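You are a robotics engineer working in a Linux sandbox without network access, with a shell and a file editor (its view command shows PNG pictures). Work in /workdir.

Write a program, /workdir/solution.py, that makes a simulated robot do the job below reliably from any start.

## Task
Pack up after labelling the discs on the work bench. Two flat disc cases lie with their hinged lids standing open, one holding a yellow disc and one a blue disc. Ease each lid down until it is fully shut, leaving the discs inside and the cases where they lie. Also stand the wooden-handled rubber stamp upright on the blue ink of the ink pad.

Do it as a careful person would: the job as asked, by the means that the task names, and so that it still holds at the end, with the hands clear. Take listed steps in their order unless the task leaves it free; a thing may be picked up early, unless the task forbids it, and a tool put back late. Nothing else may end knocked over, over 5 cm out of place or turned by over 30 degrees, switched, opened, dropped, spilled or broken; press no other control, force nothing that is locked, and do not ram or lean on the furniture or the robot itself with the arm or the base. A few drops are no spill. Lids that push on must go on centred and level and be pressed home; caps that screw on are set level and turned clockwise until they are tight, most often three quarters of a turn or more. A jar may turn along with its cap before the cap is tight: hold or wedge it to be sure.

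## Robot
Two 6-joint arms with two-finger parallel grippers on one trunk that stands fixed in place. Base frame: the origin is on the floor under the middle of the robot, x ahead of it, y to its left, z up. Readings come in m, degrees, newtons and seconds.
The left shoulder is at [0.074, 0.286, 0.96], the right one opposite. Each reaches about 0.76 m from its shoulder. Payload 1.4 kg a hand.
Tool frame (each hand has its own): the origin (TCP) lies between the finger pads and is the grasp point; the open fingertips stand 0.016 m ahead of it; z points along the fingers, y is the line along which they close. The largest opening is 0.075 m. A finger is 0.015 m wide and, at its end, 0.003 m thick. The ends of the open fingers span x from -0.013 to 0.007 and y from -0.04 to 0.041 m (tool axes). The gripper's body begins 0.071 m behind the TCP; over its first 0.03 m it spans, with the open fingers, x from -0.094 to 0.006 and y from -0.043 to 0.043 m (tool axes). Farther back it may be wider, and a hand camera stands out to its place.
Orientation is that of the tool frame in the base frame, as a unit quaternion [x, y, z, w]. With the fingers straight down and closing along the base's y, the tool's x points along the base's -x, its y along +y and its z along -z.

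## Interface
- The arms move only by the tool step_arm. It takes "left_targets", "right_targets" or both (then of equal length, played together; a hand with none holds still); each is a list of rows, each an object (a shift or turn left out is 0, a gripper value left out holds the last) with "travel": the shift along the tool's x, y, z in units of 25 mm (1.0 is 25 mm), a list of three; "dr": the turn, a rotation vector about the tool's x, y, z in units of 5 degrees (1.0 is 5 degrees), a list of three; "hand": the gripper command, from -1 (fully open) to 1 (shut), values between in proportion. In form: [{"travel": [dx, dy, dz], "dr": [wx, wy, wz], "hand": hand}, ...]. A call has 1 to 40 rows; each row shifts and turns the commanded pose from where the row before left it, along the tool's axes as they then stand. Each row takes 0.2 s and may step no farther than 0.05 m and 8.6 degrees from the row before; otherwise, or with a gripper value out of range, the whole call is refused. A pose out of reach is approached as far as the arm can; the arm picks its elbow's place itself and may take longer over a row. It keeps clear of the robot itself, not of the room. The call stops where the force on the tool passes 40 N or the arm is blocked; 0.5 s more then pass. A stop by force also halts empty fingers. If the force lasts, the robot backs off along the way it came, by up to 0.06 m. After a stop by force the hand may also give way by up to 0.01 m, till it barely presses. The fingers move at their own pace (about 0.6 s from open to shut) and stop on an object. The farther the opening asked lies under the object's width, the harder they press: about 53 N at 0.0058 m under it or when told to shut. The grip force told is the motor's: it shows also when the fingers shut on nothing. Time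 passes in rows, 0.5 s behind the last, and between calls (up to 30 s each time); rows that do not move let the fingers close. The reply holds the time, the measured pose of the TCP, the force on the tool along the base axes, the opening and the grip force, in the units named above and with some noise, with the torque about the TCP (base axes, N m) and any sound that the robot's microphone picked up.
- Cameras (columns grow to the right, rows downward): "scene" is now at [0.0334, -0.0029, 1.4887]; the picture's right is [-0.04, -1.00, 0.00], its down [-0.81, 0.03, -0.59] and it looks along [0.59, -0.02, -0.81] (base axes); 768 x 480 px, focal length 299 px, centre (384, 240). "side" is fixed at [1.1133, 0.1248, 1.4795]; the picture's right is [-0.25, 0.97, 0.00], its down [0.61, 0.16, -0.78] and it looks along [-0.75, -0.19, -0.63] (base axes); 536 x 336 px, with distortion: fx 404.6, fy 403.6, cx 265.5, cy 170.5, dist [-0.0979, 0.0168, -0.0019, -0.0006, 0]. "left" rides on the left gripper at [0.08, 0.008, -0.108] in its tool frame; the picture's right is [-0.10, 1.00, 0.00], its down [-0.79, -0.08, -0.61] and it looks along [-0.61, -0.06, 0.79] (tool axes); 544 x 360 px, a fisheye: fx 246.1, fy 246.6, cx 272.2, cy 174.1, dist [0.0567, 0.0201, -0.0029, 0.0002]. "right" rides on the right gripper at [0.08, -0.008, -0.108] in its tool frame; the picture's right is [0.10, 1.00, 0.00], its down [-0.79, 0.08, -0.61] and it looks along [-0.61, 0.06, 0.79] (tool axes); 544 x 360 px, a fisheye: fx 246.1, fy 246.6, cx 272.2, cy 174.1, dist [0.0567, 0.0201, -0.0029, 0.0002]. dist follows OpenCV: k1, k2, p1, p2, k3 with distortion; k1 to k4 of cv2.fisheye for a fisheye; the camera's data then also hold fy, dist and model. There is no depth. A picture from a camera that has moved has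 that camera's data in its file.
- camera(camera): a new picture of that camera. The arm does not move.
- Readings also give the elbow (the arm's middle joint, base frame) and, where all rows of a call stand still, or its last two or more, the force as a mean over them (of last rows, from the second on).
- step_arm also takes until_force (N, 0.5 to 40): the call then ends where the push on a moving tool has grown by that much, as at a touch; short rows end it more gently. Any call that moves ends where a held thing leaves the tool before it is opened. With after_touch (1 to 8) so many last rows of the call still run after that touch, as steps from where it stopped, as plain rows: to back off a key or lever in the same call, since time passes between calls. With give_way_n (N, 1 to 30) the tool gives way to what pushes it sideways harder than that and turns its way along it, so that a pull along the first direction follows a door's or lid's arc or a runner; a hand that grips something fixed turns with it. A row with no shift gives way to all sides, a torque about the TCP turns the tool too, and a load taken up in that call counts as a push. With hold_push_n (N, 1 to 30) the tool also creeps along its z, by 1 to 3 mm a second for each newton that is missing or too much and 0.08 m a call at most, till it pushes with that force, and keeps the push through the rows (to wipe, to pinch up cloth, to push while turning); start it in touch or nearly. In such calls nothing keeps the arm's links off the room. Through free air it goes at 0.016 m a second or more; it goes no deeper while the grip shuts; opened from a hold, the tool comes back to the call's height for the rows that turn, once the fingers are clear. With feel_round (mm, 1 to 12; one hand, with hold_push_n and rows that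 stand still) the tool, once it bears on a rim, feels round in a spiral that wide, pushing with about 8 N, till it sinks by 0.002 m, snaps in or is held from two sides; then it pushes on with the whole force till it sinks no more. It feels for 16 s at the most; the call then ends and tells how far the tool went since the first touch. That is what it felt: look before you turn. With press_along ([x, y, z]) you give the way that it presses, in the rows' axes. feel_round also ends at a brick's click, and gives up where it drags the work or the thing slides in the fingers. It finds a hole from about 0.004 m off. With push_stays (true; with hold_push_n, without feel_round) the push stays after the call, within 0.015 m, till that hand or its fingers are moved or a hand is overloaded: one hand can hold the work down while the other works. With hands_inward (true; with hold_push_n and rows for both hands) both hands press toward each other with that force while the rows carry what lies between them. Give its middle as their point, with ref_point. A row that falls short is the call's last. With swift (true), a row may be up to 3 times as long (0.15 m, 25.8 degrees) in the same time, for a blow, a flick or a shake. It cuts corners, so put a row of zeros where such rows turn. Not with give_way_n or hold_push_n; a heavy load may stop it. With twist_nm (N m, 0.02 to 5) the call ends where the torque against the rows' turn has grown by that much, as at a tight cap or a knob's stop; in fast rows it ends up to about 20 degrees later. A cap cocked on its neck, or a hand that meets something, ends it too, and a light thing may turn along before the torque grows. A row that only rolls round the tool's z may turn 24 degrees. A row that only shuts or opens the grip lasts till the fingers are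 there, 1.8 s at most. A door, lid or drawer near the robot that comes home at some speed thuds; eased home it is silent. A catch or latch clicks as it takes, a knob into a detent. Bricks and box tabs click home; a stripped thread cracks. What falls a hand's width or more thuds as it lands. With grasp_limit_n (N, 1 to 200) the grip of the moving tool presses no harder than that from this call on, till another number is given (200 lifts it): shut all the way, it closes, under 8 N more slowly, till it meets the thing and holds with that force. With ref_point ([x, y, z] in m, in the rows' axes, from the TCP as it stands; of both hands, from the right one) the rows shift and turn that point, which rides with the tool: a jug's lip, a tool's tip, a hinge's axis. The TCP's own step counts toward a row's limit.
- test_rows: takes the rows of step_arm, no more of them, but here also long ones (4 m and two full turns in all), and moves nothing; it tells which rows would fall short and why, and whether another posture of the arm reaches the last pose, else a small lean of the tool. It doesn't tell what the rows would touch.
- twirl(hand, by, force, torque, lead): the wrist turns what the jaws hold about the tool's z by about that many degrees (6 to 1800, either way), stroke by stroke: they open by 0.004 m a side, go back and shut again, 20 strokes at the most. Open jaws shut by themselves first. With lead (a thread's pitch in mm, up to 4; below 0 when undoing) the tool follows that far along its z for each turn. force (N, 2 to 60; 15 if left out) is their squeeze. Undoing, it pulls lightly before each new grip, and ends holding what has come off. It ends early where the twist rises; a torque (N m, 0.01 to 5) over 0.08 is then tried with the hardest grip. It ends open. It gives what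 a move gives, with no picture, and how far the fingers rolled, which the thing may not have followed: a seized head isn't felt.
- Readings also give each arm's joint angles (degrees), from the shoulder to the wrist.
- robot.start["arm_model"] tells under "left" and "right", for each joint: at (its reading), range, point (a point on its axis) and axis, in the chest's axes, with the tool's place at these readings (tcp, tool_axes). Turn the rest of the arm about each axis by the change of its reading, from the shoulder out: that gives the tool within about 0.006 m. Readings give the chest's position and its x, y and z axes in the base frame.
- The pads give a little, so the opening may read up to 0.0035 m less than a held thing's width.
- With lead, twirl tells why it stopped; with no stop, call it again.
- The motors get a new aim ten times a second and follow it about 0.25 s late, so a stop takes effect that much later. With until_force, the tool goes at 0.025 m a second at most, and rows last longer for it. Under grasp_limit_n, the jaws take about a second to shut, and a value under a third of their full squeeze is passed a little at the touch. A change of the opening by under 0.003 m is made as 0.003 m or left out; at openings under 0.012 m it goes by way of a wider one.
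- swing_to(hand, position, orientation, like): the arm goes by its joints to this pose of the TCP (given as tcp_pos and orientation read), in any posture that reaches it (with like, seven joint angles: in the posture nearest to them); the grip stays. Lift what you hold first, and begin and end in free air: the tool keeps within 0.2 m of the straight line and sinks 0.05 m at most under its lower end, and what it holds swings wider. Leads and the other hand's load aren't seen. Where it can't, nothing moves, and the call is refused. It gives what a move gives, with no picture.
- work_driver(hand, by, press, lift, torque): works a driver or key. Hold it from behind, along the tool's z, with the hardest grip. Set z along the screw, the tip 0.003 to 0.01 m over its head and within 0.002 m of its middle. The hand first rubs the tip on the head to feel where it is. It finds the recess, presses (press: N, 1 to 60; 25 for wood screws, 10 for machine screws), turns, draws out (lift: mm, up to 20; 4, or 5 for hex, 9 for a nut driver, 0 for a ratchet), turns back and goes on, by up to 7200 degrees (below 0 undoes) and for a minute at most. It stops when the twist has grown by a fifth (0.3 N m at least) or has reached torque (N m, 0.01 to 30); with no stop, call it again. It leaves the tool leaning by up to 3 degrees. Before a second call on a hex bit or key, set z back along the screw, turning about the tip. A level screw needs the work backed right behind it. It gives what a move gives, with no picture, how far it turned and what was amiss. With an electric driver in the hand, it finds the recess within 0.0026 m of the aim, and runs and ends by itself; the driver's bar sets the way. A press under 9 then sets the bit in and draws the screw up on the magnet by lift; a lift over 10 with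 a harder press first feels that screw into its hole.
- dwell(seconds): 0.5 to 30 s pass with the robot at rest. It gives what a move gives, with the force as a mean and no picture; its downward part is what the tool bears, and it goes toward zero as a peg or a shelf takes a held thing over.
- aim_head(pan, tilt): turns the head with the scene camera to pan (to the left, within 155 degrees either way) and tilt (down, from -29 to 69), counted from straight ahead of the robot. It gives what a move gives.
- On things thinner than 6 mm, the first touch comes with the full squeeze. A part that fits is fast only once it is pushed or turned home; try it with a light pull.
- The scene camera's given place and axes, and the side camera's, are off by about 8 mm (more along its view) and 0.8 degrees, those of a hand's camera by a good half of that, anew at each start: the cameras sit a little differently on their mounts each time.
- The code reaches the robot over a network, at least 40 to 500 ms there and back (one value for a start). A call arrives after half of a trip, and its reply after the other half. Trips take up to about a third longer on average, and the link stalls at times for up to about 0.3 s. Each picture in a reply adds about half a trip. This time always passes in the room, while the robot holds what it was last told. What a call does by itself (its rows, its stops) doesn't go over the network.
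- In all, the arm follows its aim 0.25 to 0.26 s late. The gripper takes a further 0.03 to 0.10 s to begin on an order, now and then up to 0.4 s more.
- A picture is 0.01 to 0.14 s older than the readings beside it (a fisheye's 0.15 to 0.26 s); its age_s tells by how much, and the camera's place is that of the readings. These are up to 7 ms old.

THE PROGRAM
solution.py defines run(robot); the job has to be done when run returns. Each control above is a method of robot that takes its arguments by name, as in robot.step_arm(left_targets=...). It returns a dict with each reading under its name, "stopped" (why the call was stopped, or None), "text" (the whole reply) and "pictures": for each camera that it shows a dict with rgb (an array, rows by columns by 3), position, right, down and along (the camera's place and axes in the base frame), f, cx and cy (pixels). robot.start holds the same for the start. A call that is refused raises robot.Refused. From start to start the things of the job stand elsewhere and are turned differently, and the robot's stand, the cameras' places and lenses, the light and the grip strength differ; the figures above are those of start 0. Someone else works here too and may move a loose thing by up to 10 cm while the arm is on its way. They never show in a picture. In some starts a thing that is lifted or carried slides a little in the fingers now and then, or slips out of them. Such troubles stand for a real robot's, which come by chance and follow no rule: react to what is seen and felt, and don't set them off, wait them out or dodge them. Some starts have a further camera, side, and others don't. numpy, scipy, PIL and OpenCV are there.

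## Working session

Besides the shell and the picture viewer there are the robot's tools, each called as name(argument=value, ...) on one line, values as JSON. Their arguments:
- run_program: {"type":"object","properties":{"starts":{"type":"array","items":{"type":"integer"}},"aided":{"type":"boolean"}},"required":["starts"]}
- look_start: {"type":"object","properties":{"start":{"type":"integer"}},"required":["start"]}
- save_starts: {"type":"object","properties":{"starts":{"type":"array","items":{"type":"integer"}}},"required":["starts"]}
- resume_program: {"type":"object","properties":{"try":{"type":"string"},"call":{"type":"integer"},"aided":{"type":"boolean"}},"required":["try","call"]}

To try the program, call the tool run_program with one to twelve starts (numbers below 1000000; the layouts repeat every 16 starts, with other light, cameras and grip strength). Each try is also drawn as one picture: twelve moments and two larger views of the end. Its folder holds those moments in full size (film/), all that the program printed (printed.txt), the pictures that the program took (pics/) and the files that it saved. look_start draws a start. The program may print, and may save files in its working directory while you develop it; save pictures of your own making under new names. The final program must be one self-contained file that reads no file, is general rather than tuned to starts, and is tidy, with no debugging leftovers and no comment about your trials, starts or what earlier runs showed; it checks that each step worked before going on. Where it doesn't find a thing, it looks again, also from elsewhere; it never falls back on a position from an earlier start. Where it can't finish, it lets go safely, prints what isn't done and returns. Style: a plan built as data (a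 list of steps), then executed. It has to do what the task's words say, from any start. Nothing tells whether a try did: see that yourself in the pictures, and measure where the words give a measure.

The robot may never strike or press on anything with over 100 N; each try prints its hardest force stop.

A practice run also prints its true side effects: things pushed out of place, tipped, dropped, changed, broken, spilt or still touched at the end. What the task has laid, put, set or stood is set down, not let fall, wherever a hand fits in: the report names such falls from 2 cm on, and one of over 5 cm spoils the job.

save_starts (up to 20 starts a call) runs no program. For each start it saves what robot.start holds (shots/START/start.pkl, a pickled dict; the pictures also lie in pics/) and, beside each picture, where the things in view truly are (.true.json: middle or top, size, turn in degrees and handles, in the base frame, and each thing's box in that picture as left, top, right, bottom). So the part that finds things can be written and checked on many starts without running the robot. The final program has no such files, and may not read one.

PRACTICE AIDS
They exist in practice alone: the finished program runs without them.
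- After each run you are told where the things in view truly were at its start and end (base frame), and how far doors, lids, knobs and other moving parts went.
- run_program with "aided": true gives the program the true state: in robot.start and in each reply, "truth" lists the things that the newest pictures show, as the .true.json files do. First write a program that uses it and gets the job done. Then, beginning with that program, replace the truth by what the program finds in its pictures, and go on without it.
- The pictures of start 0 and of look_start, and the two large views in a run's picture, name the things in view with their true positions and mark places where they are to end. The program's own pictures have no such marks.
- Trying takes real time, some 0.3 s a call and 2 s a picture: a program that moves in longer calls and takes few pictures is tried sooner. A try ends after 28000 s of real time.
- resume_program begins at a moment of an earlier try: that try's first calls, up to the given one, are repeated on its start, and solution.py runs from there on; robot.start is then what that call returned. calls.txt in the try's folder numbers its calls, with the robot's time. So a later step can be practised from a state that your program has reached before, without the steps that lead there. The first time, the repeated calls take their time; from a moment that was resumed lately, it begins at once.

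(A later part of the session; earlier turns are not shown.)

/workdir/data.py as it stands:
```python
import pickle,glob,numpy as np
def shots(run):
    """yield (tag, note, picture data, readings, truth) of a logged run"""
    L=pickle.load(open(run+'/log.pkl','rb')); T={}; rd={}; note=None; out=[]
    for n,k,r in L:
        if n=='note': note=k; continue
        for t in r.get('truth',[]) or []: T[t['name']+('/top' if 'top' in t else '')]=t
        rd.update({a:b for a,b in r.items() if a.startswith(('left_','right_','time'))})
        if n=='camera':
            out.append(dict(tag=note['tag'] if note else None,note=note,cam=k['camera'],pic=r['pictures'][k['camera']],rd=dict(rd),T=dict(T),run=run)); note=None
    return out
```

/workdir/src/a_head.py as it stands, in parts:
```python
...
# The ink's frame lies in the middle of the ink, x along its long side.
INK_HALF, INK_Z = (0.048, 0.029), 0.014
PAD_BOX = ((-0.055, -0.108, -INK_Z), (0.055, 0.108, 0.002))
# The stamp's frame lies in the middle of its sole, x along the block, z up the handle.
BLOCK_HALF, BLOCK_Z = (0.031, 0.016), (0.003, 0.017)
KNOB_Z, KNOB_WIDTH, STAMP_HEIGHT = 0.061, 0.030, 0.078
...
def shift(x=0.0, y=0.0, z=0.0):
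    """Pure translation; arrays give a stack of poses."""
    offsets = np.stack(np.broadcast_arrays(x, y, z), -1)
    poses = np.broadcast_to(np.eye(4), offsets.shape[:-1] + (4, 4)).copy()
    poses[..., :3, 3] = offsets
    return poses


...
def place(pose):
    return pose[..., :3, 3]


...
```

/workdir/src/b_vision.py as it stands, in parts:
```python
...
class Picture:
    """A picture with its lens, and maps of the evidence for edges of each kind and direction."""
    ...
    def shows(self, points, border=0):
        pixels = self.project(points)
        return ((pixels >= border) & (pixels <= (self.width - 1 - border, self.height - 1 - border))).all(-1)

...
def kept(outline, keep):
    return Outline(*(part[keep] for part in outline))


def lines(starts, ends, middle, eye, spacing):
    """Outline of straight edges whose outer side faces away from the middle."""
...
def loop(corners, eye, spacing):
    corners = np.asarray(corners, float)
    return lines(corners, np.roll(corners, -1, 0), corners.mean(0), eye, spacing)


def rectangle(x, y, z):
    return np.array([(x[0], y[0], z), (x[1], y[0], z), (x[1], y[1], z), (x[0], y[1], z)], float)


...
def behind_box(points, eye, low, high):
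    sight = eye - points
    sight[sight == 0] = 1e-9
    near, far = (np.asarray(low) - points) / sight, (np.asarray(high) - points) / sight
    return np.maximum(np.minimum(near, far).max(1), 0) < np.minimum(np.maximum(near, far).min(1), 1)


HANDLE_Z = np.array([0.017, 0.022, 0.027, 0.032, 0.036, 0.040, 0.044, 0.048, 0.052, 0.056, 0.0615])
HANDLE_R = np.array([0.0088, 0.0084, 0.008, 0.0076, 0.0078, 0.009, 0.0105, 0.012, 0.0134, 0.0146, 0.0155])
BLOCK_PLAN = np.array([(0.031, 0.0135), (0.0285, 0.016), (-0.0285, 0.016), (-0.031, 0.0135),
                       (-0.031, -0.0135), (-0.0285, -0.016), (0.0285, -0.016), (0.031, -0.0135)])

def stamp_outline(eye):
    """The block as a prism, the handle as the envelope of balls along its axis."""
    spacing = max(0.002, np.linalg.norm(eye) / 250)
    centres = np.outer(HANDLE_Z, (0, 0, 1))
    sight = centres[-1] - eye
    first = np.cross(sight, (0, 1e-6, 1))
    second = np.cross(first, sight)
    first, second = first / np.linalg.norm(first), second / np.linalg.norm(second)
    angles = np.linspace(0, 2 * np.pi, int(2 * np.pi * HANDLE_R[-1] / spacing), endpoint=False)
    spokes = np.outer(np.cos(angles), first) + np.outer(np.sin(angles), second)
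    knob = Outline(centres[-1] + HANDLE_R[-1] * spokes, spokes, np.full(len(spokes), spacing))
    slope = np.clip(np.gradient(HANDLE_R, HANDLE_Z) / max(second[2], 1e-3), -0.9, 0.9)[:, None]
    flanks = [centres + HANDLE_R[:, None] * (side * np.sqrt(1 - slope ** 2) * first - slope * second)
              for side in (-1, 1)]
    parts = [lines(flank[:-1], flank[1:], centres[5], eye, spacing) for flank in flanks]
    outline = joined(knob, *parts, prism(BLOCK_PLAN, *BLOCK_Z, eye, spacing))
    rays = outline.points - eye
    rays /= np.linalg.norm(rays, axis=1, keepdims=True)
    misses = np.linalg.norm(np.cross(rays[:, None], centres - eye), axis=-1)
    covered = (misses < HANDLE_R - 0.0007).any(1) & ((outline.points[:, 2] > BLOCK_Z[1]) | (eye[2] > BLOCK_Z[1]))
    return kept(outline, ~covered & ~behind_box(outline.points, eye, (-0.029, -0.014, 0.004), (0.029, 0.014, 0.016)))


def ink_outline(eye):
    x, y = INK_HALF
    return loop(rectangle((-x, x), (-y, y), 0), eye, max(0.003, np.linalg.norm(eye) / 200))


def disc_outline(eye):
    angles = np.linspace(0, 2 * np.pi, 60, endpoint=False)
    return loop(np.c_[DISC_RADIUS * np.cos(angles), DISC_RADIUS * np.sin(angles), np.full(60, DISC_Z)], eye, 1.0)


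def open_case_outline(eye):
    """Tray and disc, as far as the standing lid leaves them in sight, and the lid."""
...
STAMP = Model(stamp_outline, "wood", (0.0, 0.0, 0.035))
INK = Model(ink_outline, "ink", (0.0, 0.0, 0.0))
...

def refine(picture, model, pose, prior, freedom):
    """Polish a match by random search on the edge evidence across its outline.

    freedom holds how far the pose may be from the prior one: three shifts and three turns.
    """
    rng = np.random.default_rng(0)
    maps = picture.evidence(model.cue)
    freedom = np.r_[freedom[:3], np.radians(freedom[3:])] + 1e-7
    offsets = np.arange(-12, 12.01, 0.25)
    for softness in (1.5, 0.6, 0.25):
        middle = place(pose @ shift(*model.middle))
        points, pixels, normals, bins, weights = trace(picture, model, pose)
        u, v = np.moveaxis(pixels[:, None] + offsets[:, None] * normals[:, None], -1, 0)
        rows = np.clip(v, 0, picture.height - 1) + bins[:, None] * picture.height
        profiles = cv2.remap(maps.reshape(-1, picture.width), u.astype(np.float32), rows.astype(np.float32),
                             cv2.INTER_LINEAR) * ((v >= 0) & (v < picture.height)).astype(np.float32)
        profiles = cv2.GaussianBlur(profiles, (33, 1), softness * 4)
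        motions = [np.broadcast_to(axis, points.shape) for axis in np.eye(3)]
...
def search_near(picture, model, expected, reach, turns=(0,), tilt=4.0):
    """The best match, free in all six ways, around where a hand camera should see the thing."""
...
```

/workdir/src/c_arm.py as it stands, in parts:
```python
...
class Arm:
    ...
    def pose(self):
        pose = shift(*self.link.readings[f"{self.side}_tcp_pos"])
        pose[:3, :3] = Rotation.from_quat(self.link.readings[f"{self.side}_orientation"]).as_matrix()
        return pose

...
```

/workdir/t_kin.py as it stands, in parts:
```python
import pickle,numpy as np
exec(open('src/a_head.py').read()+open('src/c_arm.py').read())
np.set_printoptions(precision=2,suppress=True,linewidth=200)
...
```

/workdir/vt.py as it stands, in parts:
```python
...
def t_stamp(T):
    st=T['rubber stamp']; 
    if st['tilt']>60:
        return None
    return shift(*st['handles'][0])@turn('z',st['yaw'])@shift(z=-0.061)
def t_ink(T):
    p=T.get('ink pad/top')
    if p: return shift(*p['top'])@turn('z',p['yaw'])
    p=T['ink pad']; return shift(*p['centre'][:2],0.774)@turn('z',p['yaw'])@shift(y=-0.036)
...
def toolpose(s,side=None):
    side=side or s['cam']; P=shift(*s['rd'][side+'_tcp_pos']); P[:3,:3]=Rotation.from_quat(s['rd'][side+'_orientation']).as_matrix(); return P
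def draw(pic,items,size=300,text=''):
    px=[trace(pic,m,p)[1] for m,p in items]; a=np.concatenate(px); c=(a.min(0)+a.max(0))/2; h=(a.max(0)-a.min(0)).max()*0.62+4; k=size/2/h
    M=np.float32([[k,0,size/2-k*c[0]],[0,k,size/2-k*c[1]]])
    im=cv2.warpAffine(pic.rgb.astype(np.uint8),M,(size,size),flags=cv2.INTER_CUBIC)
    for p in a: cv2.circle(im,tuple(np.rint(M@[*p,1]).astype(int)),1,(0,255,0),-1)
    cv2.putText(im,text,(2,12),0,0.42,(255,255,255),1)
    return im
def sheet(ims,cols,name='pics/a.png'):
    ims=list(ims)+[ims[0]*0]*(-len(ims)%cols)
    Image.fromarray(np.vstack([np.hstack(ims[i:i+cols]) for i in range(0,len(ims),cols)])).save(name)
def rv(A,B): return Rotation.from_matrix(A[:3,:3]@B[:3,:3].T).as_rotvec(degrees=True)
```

View /workdir/pics/a.png

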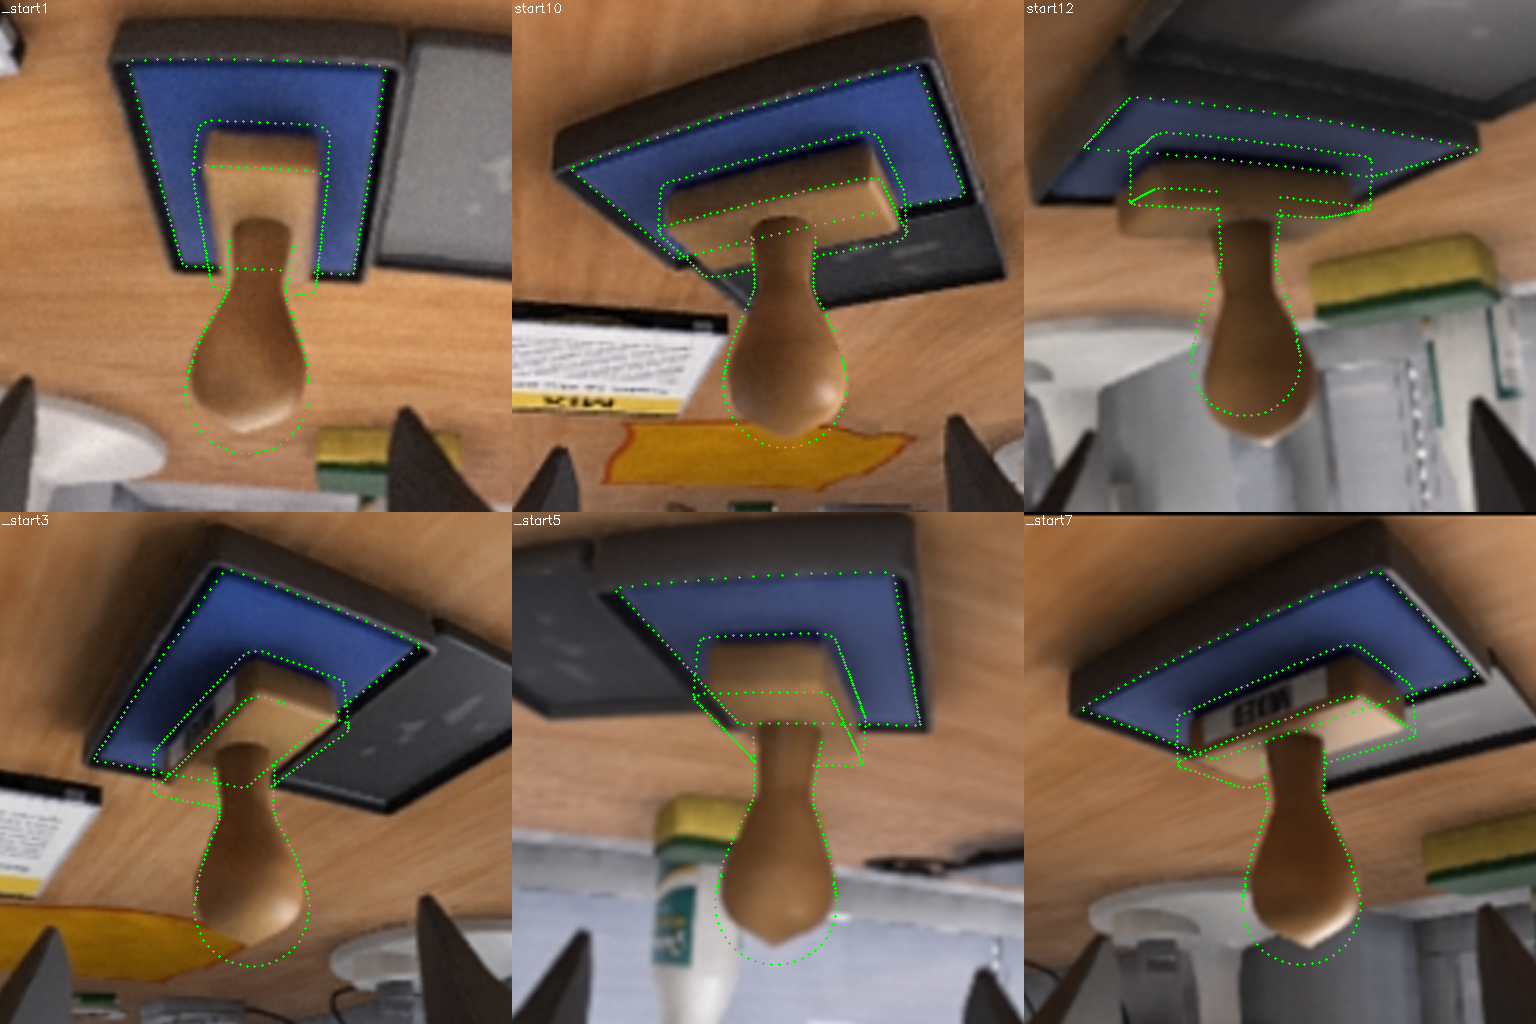

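```bash
cd /workdir && cat > v14.py <<'E'
import vt
from vt import *
D=[]
for run in sorted(glob.glob('runs/009_*'))+['runs/006_start3','runs/006_start6']:
    for s in shots(run):
        if s['tag'] in('after','pre') and s['cam']!='scene':
            tr=t_stamp(s['T'])
            if tr is None or s['T']['rubber stamp']['tilt']>1: continue
            pic=Picture(s['pic']); m=search_near(pic,STAMP,tr,0.025,(0,),tilt=4)
            pic.maps['wood']=pic.maps['wood']
            D.append([s,pic,m.pose,tr])
print(len(D))
P=dict(hx=.031,hy=.016,c=.0025,z0=.003,z1=.017,kr=.0155,kz=.0615,neck=1.,mid=1.,fz=0.)
R0=vt.HANDLE_R.copy(); Z0=vt.HANDLE_Z.copy()
def setp(P):
    hx,hy,c=P['hx'],P['hy'],P['c']
    vt.BLOCK_PLAN[:]=[(hx,hy-c),(hx-c,hy),(c-hx,hy),(-hx,hy-c),(-hx,c-hy),(c-hx,-hy),(hx-c,-hy),(hx,c-hy)]
    vt.BLOCK_Z=(P['z0'],P['z1'])
    vt.HANDLE_R[:]=R0*np.interp(Z0,[.03,.046,.0615],[P['neck'],P['mid'],P['kr']/.0155]); vt.HANDLE_Z[:]=Z0+np.interp(Z0,[.017,.036,.0615],[P['z1']-.017,P['fz'],P['kz']-.0615])
def ev(P,upd=False):
    setp(P); t=0
    for d in D:
        m=refine(d[1],STAMP,d[2],d[2],(.03,.03,.03,5,5,8)); t+=m.score
        if upd: d[2]=m.pose
    return t/len(D)
st=dict(hy=.0005,c=.001,z0=.0006,z1=.0006,kr=.0004,kz=.0008,neck=.04,mid=.04,fz=.0015)
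best=ev(P,True); print(best)
for it in range(3):
    for k,h in st.items():
        for sg in(1,-1):
            ok=False
            while True:
                Q=dict(P); Q[k]+=sg*h
                if Q['c']<0.0004: break
                v=ev(Q)
                if v>best+2e-4: P,best,ok=Q,v,True
                else: break
            if ok: break
        best=ev(P,True)
    print(round(best,4),{k:round(v,4) for k,v in P.items()},flush=True)
    st={k:v*.6 for k,v in st.items()}
print(vt.HANDLE_Z.round(4).tolist(),vt.HANDLE_R.round(4).tolist())
last=None
for s,pic,p,tr in D:
    if s['tag']!='pre': continue
    k=place(p@shift(z=.04)); r=np.linalg.norm(k-pic.eye)
    if last is not None and last[0]==s['run']:
        mv=pic.eye-last[2]; print(s['run'][-7:],'scale err %.3f'%(-(k-last[1])@mv/(mv@mv)),1000*(k-last[1]))
    last=(s['run'],k,pic.eye)
sheet([draw(d[1],[(STAMP,d[2])],300) for d in D[:20]],5)
E
time python3 v14.py
```

```text
33
0.5269765207994118
0.651 {'hx': 0.031, 'hy': 0.013, 'c': 0.0025, 'z0': 0.003, 'z1': 0.0134, 'kr': 0.0159, 'kz': 0.0615, 'neck': 1.0, 'mid': 0.88, 'fz': 0.0}
0.6534 {'hx': 0.031, 'hy': 0.013, 'c': 0.0031, 'z0': 0.003, 'z1': 0.0141, 'kr': 0.0159, 'kz': 0.0615, 'neck': 0.976, 'mid': 0.88, 'fz': 0.0}
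0.6563 {'hx': 0.031, 'hy': 0.0132, 'c': 0.0027, 'z0': 0.003, 'z1': 0.0139, 'kr': 0.0159, 'kz': 0.0618, 'neck': 0.976, 'mid': 0.88, 'fz': 0.0005}
[0.0139, 0.0199, 0.0258, 0.0318, 0.0365, 0.0405, 0.0445, 0.0484, 0.0524, 0.0563, 0.0618] [0.0086, 0.0082, 0.0078, 0.0073, 0.0073, 0.0082, 0.0094, 0.0108, 0.0125, 0.0142, 0.0159]
_start1 scale err 0.083 [-5.1  0.4  2. ]
_start1 scale err -0.138 [ 5.4 -0.  -2.7]
start10 scale err -0.082 [-1.9 -4.3 -2.4]
start10 scale err 0.009 [-0.9 -0.8  1.1]
start12 scale err 0.143 [-7.4 -4.6  1.8]
start12 scale err 0.073 [-3.9 -1.1 -0.1]
_start3 scale err 0.042 [-3.2  0.7  1.2]
_start3 scale err -0.045 [-0.5 -0.5 -1.9]
_start4 scale err -0.080 [-6.7  3.8 -0.5]
_start4 scale err 0.040 [-2.6 -2.   0.9]
_start5 scale err -0.031 [ 1.4  2.3 -0.1]
_start5 scale err 0.052 [-1.1 -0.3  1.4]
_start7 scale err 0.003 [-1.5 -1.5  0.2]
_start7 scale err 0.014 [-1.2 -0.1  0.1]
_start3 scale err 0.004 [ 0.6 -0.7  0.8]
_start6 scale err 0.044 [-2.4 -2.3  2.5]
_start6 scale err 0.143 [-4.1  0.3  3.4]
real	1m7.851s
user	1m6.118s
sys	0m1.973s
```

View /workdir/pics/a.png

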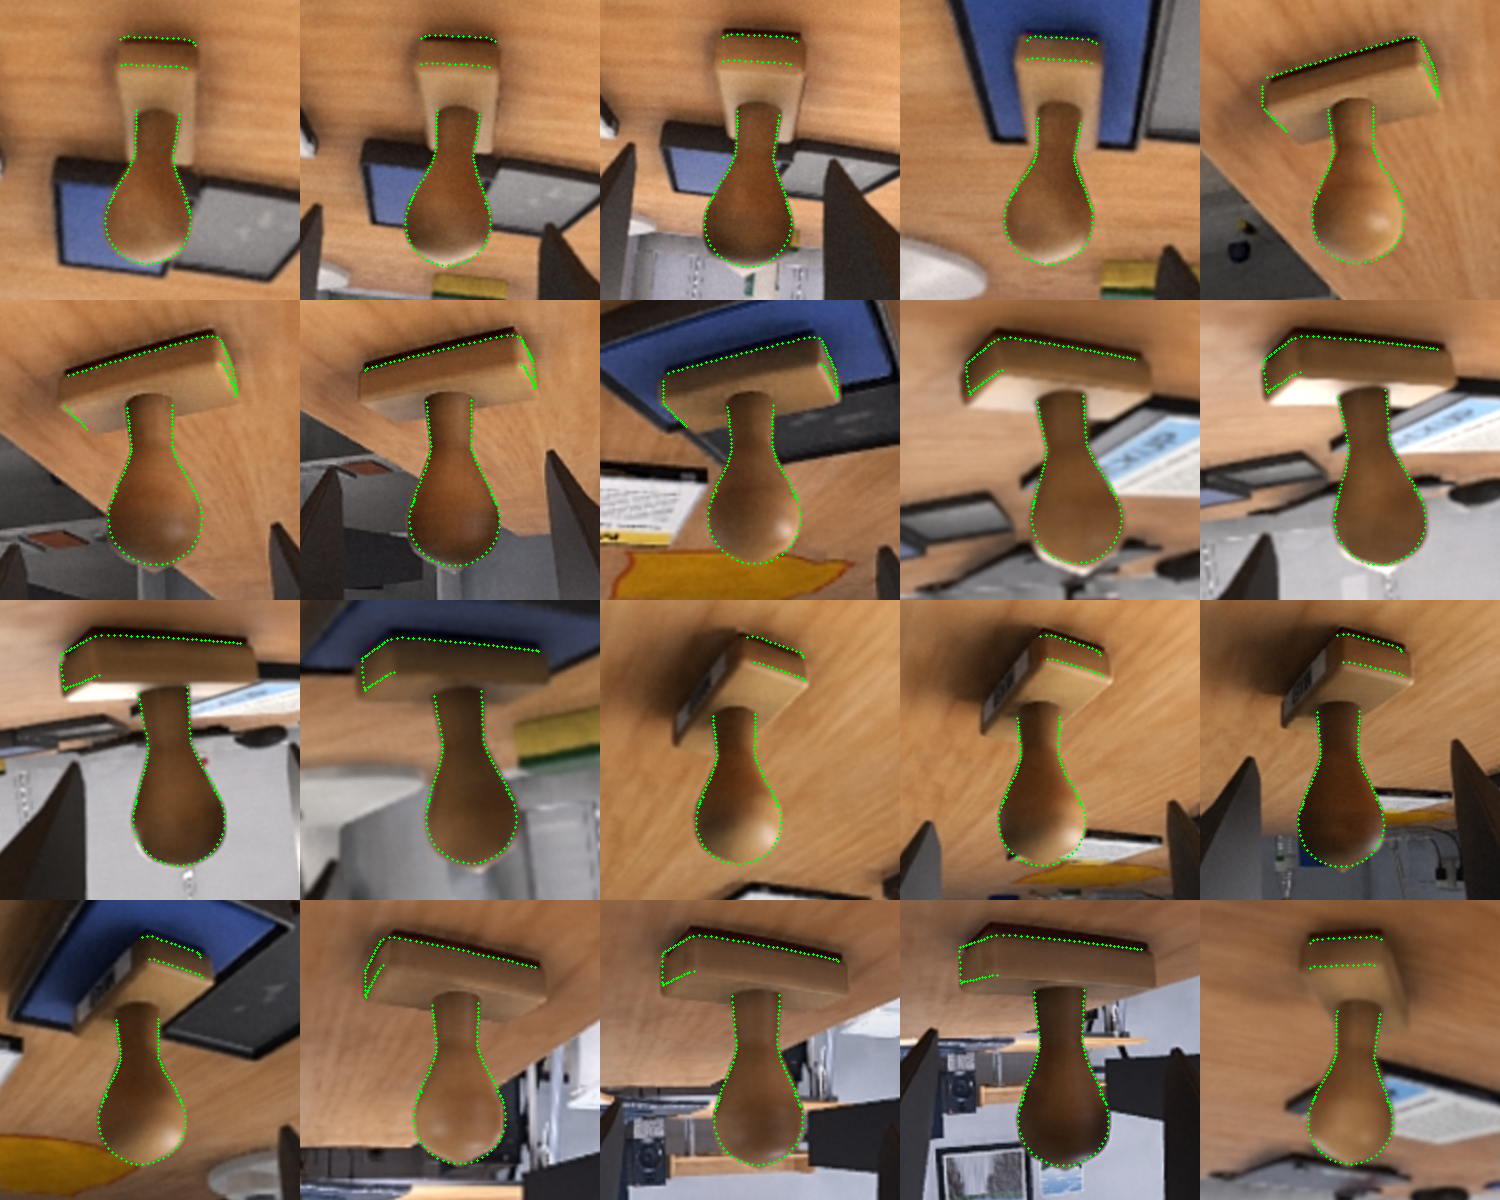

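```bash
cd /workdir && python3 - <<'E'
p='src/b_vision.py'; s=open(p).read()
s=s.replace('''    return kept(outline, ~covered & ~behind_box(outline.points, eye, (-0.029, -0.014, 0.004), (0.029, 0.014, 0.016)))''','''    core = np.c_[np.outer((-1, 1), BLOCK_PLAN.max(0) - 0.002), np.add(BLOCK_Z, (0.001, -0.001))]
    return kept(outline, ~covered & ~behind_box(outline.points, eye, *core))''')
open(p,'w').write(s)
E
sed -i 's/P=dict(hx=.031,hy=.016,c=.0025,z0=.003,z1=.017,kr=.0155,kz=.0615,neck=1.,mid=1.,fz=0.)/P=dict(hx=.031,hy=.015,c=.0025,z0=.003,z1=.016,kr=.0159,kz=.0615,neck=1.,mid=.9,fz=0.)/' v14.py; time python3 v14.py
```

```text
33
0.5723286505649247
0.5873 {'hx': 0.031, 'hy': 0.0145, 'c': 0.0015, 'z0': 0.0036, 'z1': 0.0148, 'kr': 0.0155, 'kz': 0.0607, 'neck': 0.96, 'mid': 0.86, 'fz': 0.0}
0.589 {'hx': 0.031, 'hy': 0.0148, 'c': 0.0015, 'z0': 0.004, 'z1': 0.0148, 'kr': 0.0155, 'kz': 0.0607, 'neck': 0.96, 'mid': 0.86, 'fz': -0.0009}
0.5898 {'hx': 0.031, 'hy': 0.0148, 'c': 0.0019, 'z0': 0.004, 'z1': 0.0146, 'kr': 0.0155, 'kz': 0.061, 'neck': 0.9744, 'mid': 0.86, 'fz': 0.0002}
[0.0146, 0.0203, 0.026, 0.0316, 0.0362, 0.0401, 0.044, 0.0479, 0.0517, 0.0556, 0.061] [0.0086, 0.0082, 0.0078, 0.0073, 0.0073, 0.0081, 0.0092, 0.0105, 0.0123, 0.0139, 0.0155]
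_start1 scale err 0.181 [-9.6  0.6  5.4]
_start1 scale err -0.082 [ 1.6  0.3 -2.7]
start10 scale err -0.061 [-1.9 -2.1 -2.4]
start10 scale err 0.032 [-0.5  0.7  1.1]
start12 scale err 0.078 [-4.5 -3.   0.3]
start12 scale err 0.050 [-3.3 -0.9 -0.7]
_start3 scale err 0.025 [-3.3  1.4 -0.4]
_start3 scale err -0.048 [-0.4 -0.3 -2.1]
_start4 scale err -0.049 [-5.9  1.7 -0.4]
_start4 scale err -0.039 [-3.6  1.2  0.4]
_start5 scale err -0.028 [ 0.7  2.1 -0.6]
_start5 scale err -0.022 [1.8 1.1 0.9]
_start7 scale err -0.008 [-1.4 -1.4 -0.7]
_start7 scale err -0.012 [-0.6 -0.8 -0.4]
_start3 scale err -0.020 [ 1.1 -0.7 -0.4]
_start6 scale err 0.045 [-2.9 -2.1  2.1]
_start6 scale err 0.056 [-0.9 -1.3  2.7]
real	1m23.841s
user	1m22.262s
sys	0m1.895s
```

View /workdir/pics/a.png

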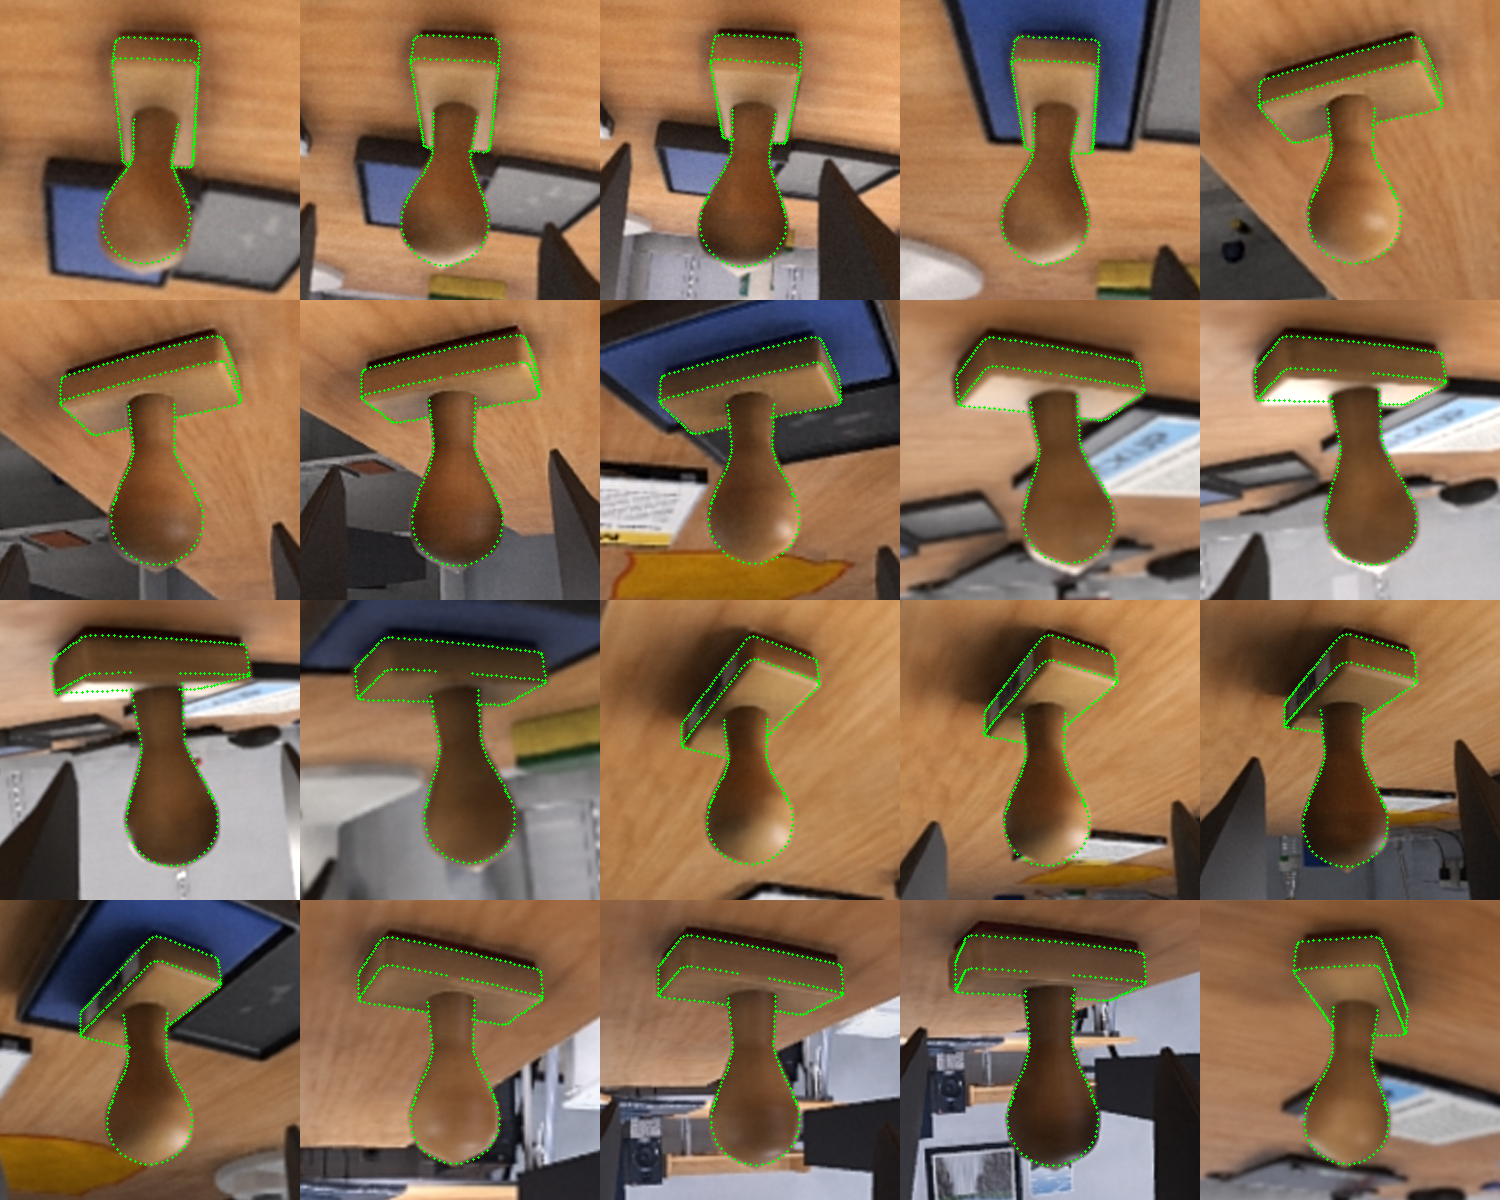

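```bash
cd /workdir && python3 - <<'E'
p='src/b_vision.py'; s=open(p).read()
a=s.index('HANDLE_Z = np'); b=s.index('def stamp_outline')
s=s[:a]+'''HANDLE_Z = np.array([0.015, 0.0205, 0.026, 0.0315, 0.036, 0.040, 0.044, 0.048, 0.052, 0.056, KNOB_Z])
HANDLE_R = np.array([0.0086, 0.0082, 0.0078, 0.0073, 0.0073, 0.0081, 0.0092, 0.0106, 0.0124, 0.0141, 0.0156])
BLOCK_PLAN = np.array([(0.031, 0.013), (0.029, 0.015), (-0.029, 0.015), (-0.031, 0.013),
                       (-0.031, -0.013), (-0.029, -0.015), (0.029, -0.015), (0.031, -0.013)])


'''+s[b:]
a=s.index('def ink_outline'); b=s.index('def disc_outline')
s=s[:a]+'''def ink_outline(eye):
    """The ink's border; on the sides toward the eye it is the top of the tin's rim."""
    x, y = INK_HALF
    corners = rectangle((-x, x), (-y, y), 0)
    near = np.array([eye[1] < -y, eye[0] > x, eye[1] > y, eye[0] < -x])
    rim = np.outer(near, (0, 0, INK_RIM))
    return lines(corners + rim, np.roll(corners, -1, 0) + rim, np.zeros(3), eye,
                 max(0.003, np.linalg.norm(eye) / 200))


'''+s[b:]
open(p,'w').write(s)
p='src/a_head.py'; s=open(p).read()
s=s.replace('BLOCK_HALF, BLOCK_Z = (0.031, 0.016), (0.003, 0.017)','BLOCK_HALF, BLOCK_Z = (0.031, 0.015), (0.004, 0.015)')
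s=s.replace('INK_HALF, INK_Z = (0.048, 0.029), 0.014','INK_HALF, INK_Z, INK_RIM = (0.051, 0.032), 0.014, 0.002')
open(p,'w').write(s)
E
cat > v15.py <<'E'
import vt
from vt import *
D=[]
for run in sorted(glob.glob('runs/009_*'))+['runs/006_start3','runs/006_start6']:
    for s in shots(run):
        if s['tag'] in('after','over','down','lid_hover','lid_start','before') and s['cam']!='scene':
            ti=t_ink(s['T']); pic=Picture(s['pic'])
            if not pic.shows(place(ti),10) or np.linalg.norm(place(ti)-pic.eye)>0.33: continue
            m=search_near(pic,INK,ti,0.025,(0,),tilt=4)
            tr=t_stamp(s['T']); sm=None
            if s['tag'] in('after','over','down') and tr is not None and 'start4' not in run: sm=search_near(pic,STAMP,tr,0.025,(0,),tilt=6).pose
            D.append([s,pic,m.pose,sm])
print(len(D))
for hx,hy,rim in[(.051,.030,.002),(.051,.031,.002),(.051,.032,.002),(.051,.033,.002),(.051,.031,.001),(.051,.031,.003),(.051,.030,.0),(.052,.032,.002),(.053,.033,.002)]:
    vt.INK_HALF=(hx,hy); vt.INK_RIM=rim; t=[];E=[]
    for s,pic,p,sm in D:
        m=refine(pic,INK,p,p,(.03,.03,.03,5,5,8)); t.append(m.score)
        if sm is not None:
            ti=t_ink(s['T']); z=toolpose(s)[:3,2].copy(); z[2]=0; z/=np.linalg.norm(z); F=np.array([z,np.cross((0,0,1),z),(0,0,1)])
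            rel=np.linalg.inv(m.pose)@sm@shift(z=.039); true=np.linalg.inv(ti)@shift(*s['T']['rubber stamp']['centre'])
            E.append(F@ti[:3,:3]@(place(rel)-place(true))*1000)
    print(hx,hy,rim,'%.4f'%np.mean(t),np.median(E,0),np.std(E,0))
E
time python3 v15.py
```

```text
39
0.051 0.03 0.002 0.5781 [ 6.6  0.8 -2.7] [12.9  3.   3.4]
0.051 0.031 0.002 0.5786 [ 4.4  0.2 -1.2] [10.8  2.6  2.8]
0.051 0.032 0.002 0.5795 [ 2.1 -0.2  0.4] [10.3  3.3  3.6]
0.051 0.033 0.002 0.5787 [-0.1 -0.5  2.1] [11.9  2.5  3.6]
0.051 0.031 0.001 0.5871 [ 2.7  0.5 -0.7] [11.4  2.5  2.7]
0.051 0.031 0.003 0.5740 [ 5.9  0.4 -0.9] [11.   4.2  4.9]
0.051 0.03 0.0 0.5942 [ 4.1  0.7 -2.2] [10.6  2.6  3.3]
0.052 0.032 0.002 0.5787 [0.9 0.4 1. ] [11.3  2.4  2.7]
0.053 0.033 0.002 0.5790 [-2.6 -0.1  3.3] [12.7  2.5  2.8]
real	0m16.029s
user	0m14.268s
sys	0m2.823s
```

```bash
cd /workdir && sed -i 's/^for hx,hy,rim in.*/for hx,hy,rim in[(.051,.030,0),(.051,.032,0),(.052,.032,0),(.052,.031,0),(.051,.031,-.001),(.051,.031,0)]:/' v15.py && cat >> v15.py <<'E'
for (s,pic,p,sm),e in zip([d for d in D if d[3] is not None],E): print(s['run'][-11:],s['tag'],e)
E
python3 v15.py
```

```text
39
0.051 0.03 0 0.5942 [ 4.1  0.7 -2.2] [10.6  2.6  3.3]
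0.051 0.032 0 0.5951 [-0.8 -0.2  1.2] [12.1  3.   3.6]
0.052 0.032 0 0.5932 [-2.1 -0.1  1.6] [10.1  2.3  2.6]
0.052 0.031 0 0.5929 [0.4 0.1 0.1] [10.8  2.6  2.9]
0.051 0.031 -0.001 0.6020 [-0.2 -0.4 -0.1] [10.9  2.6  3.6]
0.051 0.031 0 0.5933 [ 1.6  0.1 -0.4] [12.1  2.8  4.4]
/009_start1 over [ 1.6 -4.1 -2.7]
/009_start1 down [ 1.6  0.3 -0.1]
/009_start1 after [ 2.9  0.6 -1. ]
009_start10 over [-0.3  2.3  0.5]
009_start10 down [0.8 0.1 1.5]
009_start10 after [-0.1  0.7  2.1]
009_start12 over [ 0.2 -1.9  1.4]
009_start12 down [35.5  1.  -3.7]
009_start12 after [ 8.6 -0.9 -1.6]
/009_start3 over [-0.5 -1.5 -0.2]
/009_start3 down [ 1.4  0.6 -0.2]
/009_start3 after [ 3.5 -0.5 -1.8]
/009_start5 over [31.1  7.6 -0.8]
/009_start5 down [ 1.6  0.  -0.4]
/009_start5 after [ 4.5  0.1 -1.1]
/009_start7 over [-2.1  1.7  0.3]
/009_start7 down [-30.   -8.7  19.2]
/009_start7 after [ 6.9  0.5 -0.9]
/006_start6 over [ 1.2 -0.4 -0.6]
/006_start6 down [-0.2 -0.6  0.5]
/006_start6 after [ 8.5  0.1 -2.1]
```

```bash
cd /workdir && python3 - <<'E'
p='src/b_vision.py'; s=open(p).read()
a=s.index('def ink_outline'); b=s.index('def disc_outline')
s=s[:a]+'''def ink_outline(eye):
    x, y = INK_HALF
    return loop(rectangle((-x, x), (-y, y), 0), eye, max(0.003, np.linalg.norm(eye) / 200))


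'''+s[b:]
s=s.replace('def refine(picture, model, pose, prior, freedom):','def refine(picture, model, pose, prior, freedom, levels=(1.5, 0.6, 0.25)):').replace('for softness in (1.5, 0.6, 0.25):','for softness in levels:')
open(p,'w').write(s)
p='src/a_head.py'; s=open(p).read()
s=s.replace('INK_HALF, INK_Z, INK_RIM = (0.051, 0.032), 0.014, 0.002','INK_HALF, INK_Z = (0.052, 0.0312), 0.014')
open(p,'w').write(s)
E
cat > b1.py <<'E'
from vt import *
from multiprocessing import Pool
def items():
  for run in sorted(glob.glob('runs/009_*'))+['runs/006_start3','runs/006_start6']:
    for s in shots(run):
        if s['cam']=='scene': continue
        if s['tag'] in('after','over','down','before'): yield s,'INK'
        if s['tag'] in('after','over','pre','lifted') and t_stamp(s['T']) is not None: yield s,'STAMP'
def pert(rng,P,mid,d,a,y):
    c=place(P@shift(*mid)); C=shift(*(c+rng.uniform(-d,d,3)*(1,1,.6))); C[:3,:3]=Rotation.from_rotvec(rng.uniform(-1,1,3)*(a,a,y),degrees=True).as_matrix(); return C@shift(*-c)@P
def ref(it):
    s,n=it; M=globals()[n]; pic=Picture(s['pic']); tr=t_ink(s['T']) if n=='INK' else t_stamp(s['T']); rng=np.random.default_rng(0)
    ms=[]
    for i in range(6):
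        m=search_near(pic,M,pert(rng,tr,M.middle,.012,4,5),0.025,tilt=6); ms.append(refine(pic,M,m.pose,tr,(.04,.04,.04,10,10,10)))
    return tuple(max(ms,key=lambda m:m.score))
if __name__=='__main__':
    cv2.setNumThreads(1); I=list(items()); R=Pool(2).map(ref,I); pickle.dump(list(zip(I,R)),open('B.pkl','wb')); print(len(I))
    for (s,n),(sc,p) in zip(I,R):
        tr=t_ink(s['T']) if n=='INK' else t_stamp(s['T']); M=globals()[n]; e=1000*(place(p@shift(*M.middle))-place(tr@shift(*M.middle)))
        if np.linalg.norm(e)>22 or sc<0.4: print(s['run'],s['tag'],n,round(sc,2),e,rv(p,tr))
E
time OMP_NUM_THREADS=1 python3 b1.py
cat > b2.py <<'E'
from b1 import *
import vt
def test(x):
    (s,n),(sc,P)=x; M=globals()[n]; pic=Picture(s['pic']); rng=np.random.default_rng(len(s['tag'])+int(sc*1000)); out=[]
    for i in range(3):
        t=time.time()
        if n=='INK': m=search_near(pic,M,pert(rng,P,M.middle,.022,4,6),0.03,(-6,0,6))
        else: m=search_near(pic,M,pert(rng,P,M.middle,.022,4,18),0.03,(-16,-8,0,8,16))
        e=1000*np.linalg.norm(place(m.pose@shift(*M.middle))-place(P@shift(*M.middle)))
        out.append((n,s['run'][-7:],s['tag'],e,np.abs(rv(m.pose,P)).max(),m.score,sc,time.time()-t))
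    return out
if __name__=='__main__':
    cv2.setNumThreads(1); R=sum(Pool(2).map(test,pickle.load(open('B.pkl','rb'))),[])
    for n in('INK','STAMP'):
        a=np.array([r[3:] for r in R if r[0]==n]); print(n,len(a),'err pct',np.percentile(a[:,0],[50,80,90,95,99]),'>8:',(a[:,0]>8).sum(),'rot',np.percentile(a[:,1],[50,90,99]),'loss %.4f'%(a[:,3]-a[:,2]).mean(),'t %.2f'%a[:,4].mean())
    if len(sys.argv)>1:
        for r in R:
            if r[3]>8: print(r[:3],np.round(r[3:7],2).tolist())
E
time OMP_NUM_THREADS=1 python3 b2.py v
```

```text
77
runs/009_start1 before INK 0.29 [9.5 0.3 3.3] [ 1.9 -3.2 -3.5]
runs/009_start10 before INK 0.7 [  9.6 -31.4  -1.8] [-3.2 -4.8 -2.5]
runs/009_start12 before INK 0.47 [-32.2  16.3  10.9] [ 2.4  7.9 20. ]
runs/009_start12 after INK 0.58 [ 24.3  -6.1 -10.3] [ 9.5  4.1 12.9]
runs/009_start3 before INK 0.7 [ 16.8 -18.7   7.5] [-4.3  1.3 -6.3]
runs/006_start6 before INK 0.22 [ 7.5  4.3 10.8] [ 2.5 -0.8 -3.5]
INK 90 err pct [ 0.6 13.7 24.7 39.8 45.1] >8: 23 rot [0.3 4.6 5.9] loss -0.0023 t 0.14
STAMP 141 err pct [0.3 0.8 1.  1.4 2.7] >8: 0 rot [0.4 1.1 6.1] loss 0.0004 t 0.25
('INK', '_start1', 'before') [9.58, 1.36, 0.3, 0.29]
('INK', '_start1', 'before') [16.99, 1.99, 0.31, 0.29]
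('INK', '_start1', 'before') [15.96, 1.86, 0.31, 0.29]
('INK', 'start10', 'before') [41.72, 5.23, 0.78, 0.7]
('INK', 'start10', 'before') [39.61, 4.55, 0.77, 0.7]
('INK', 'start10', 'down') [8.37, 5.18, 0.52, 0.56]
('INK', 'start12', 'down') [26.04, 4.06, 0.4, 0.44]
('INK', '_start5', 'down') [33.8, 2.47, 0.3, 0.51]
('INK', '_start7', 'before') [12.94, 1.65, 0.61, 0.58]
('INK', '_start7', 'before') [15.65, 1.87, 0.62, 0.58]
('INK', '_start7', 'before') [13.26, 1.72, 0.62, 0.58]
('INK', '_start7', 'over') [21.89, 3.49, 0.55, 0.51]
('INK', '_start7', 'over') [24.59, 4.14, 0.55, 0.51]
('INK', '_start7', 'down') [40.77, 4.73, 0.68, 0.62]
('INK', '_start7', 'down') [41.33, 4.6, 0.68, 0.62]
('INK', '_start7', 'down') [40.01, 4.58, 0.68, 0.62]
('INK', '_start7', 'after') [8.27, 2.52, 0.67, 0.66]
('INK', '_start6', 'before') [18.59, 3.39, 0.2, 0.22]
('INK', '_start6', 'before') [22.27, 2.01, 0.25, 0.22]
('INK', '_start6', 'before') [16.24, 1.29, 0.24, 0.22]
('INK', '_start6', 'over') [72.38, 4.9, 0.64, 0.56]
('INK', '_start6', 'over') [35.23, 9.22, 0.62, 0.56]
('INK', '_start6', 'down') [18.08, 4.88, 0.35, 0.53]
real	0m41.376s
user	1m8.391s
sys	0m8.318s

real	0m25.407s
user	0m43.053s
sys	0m4.414s
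```

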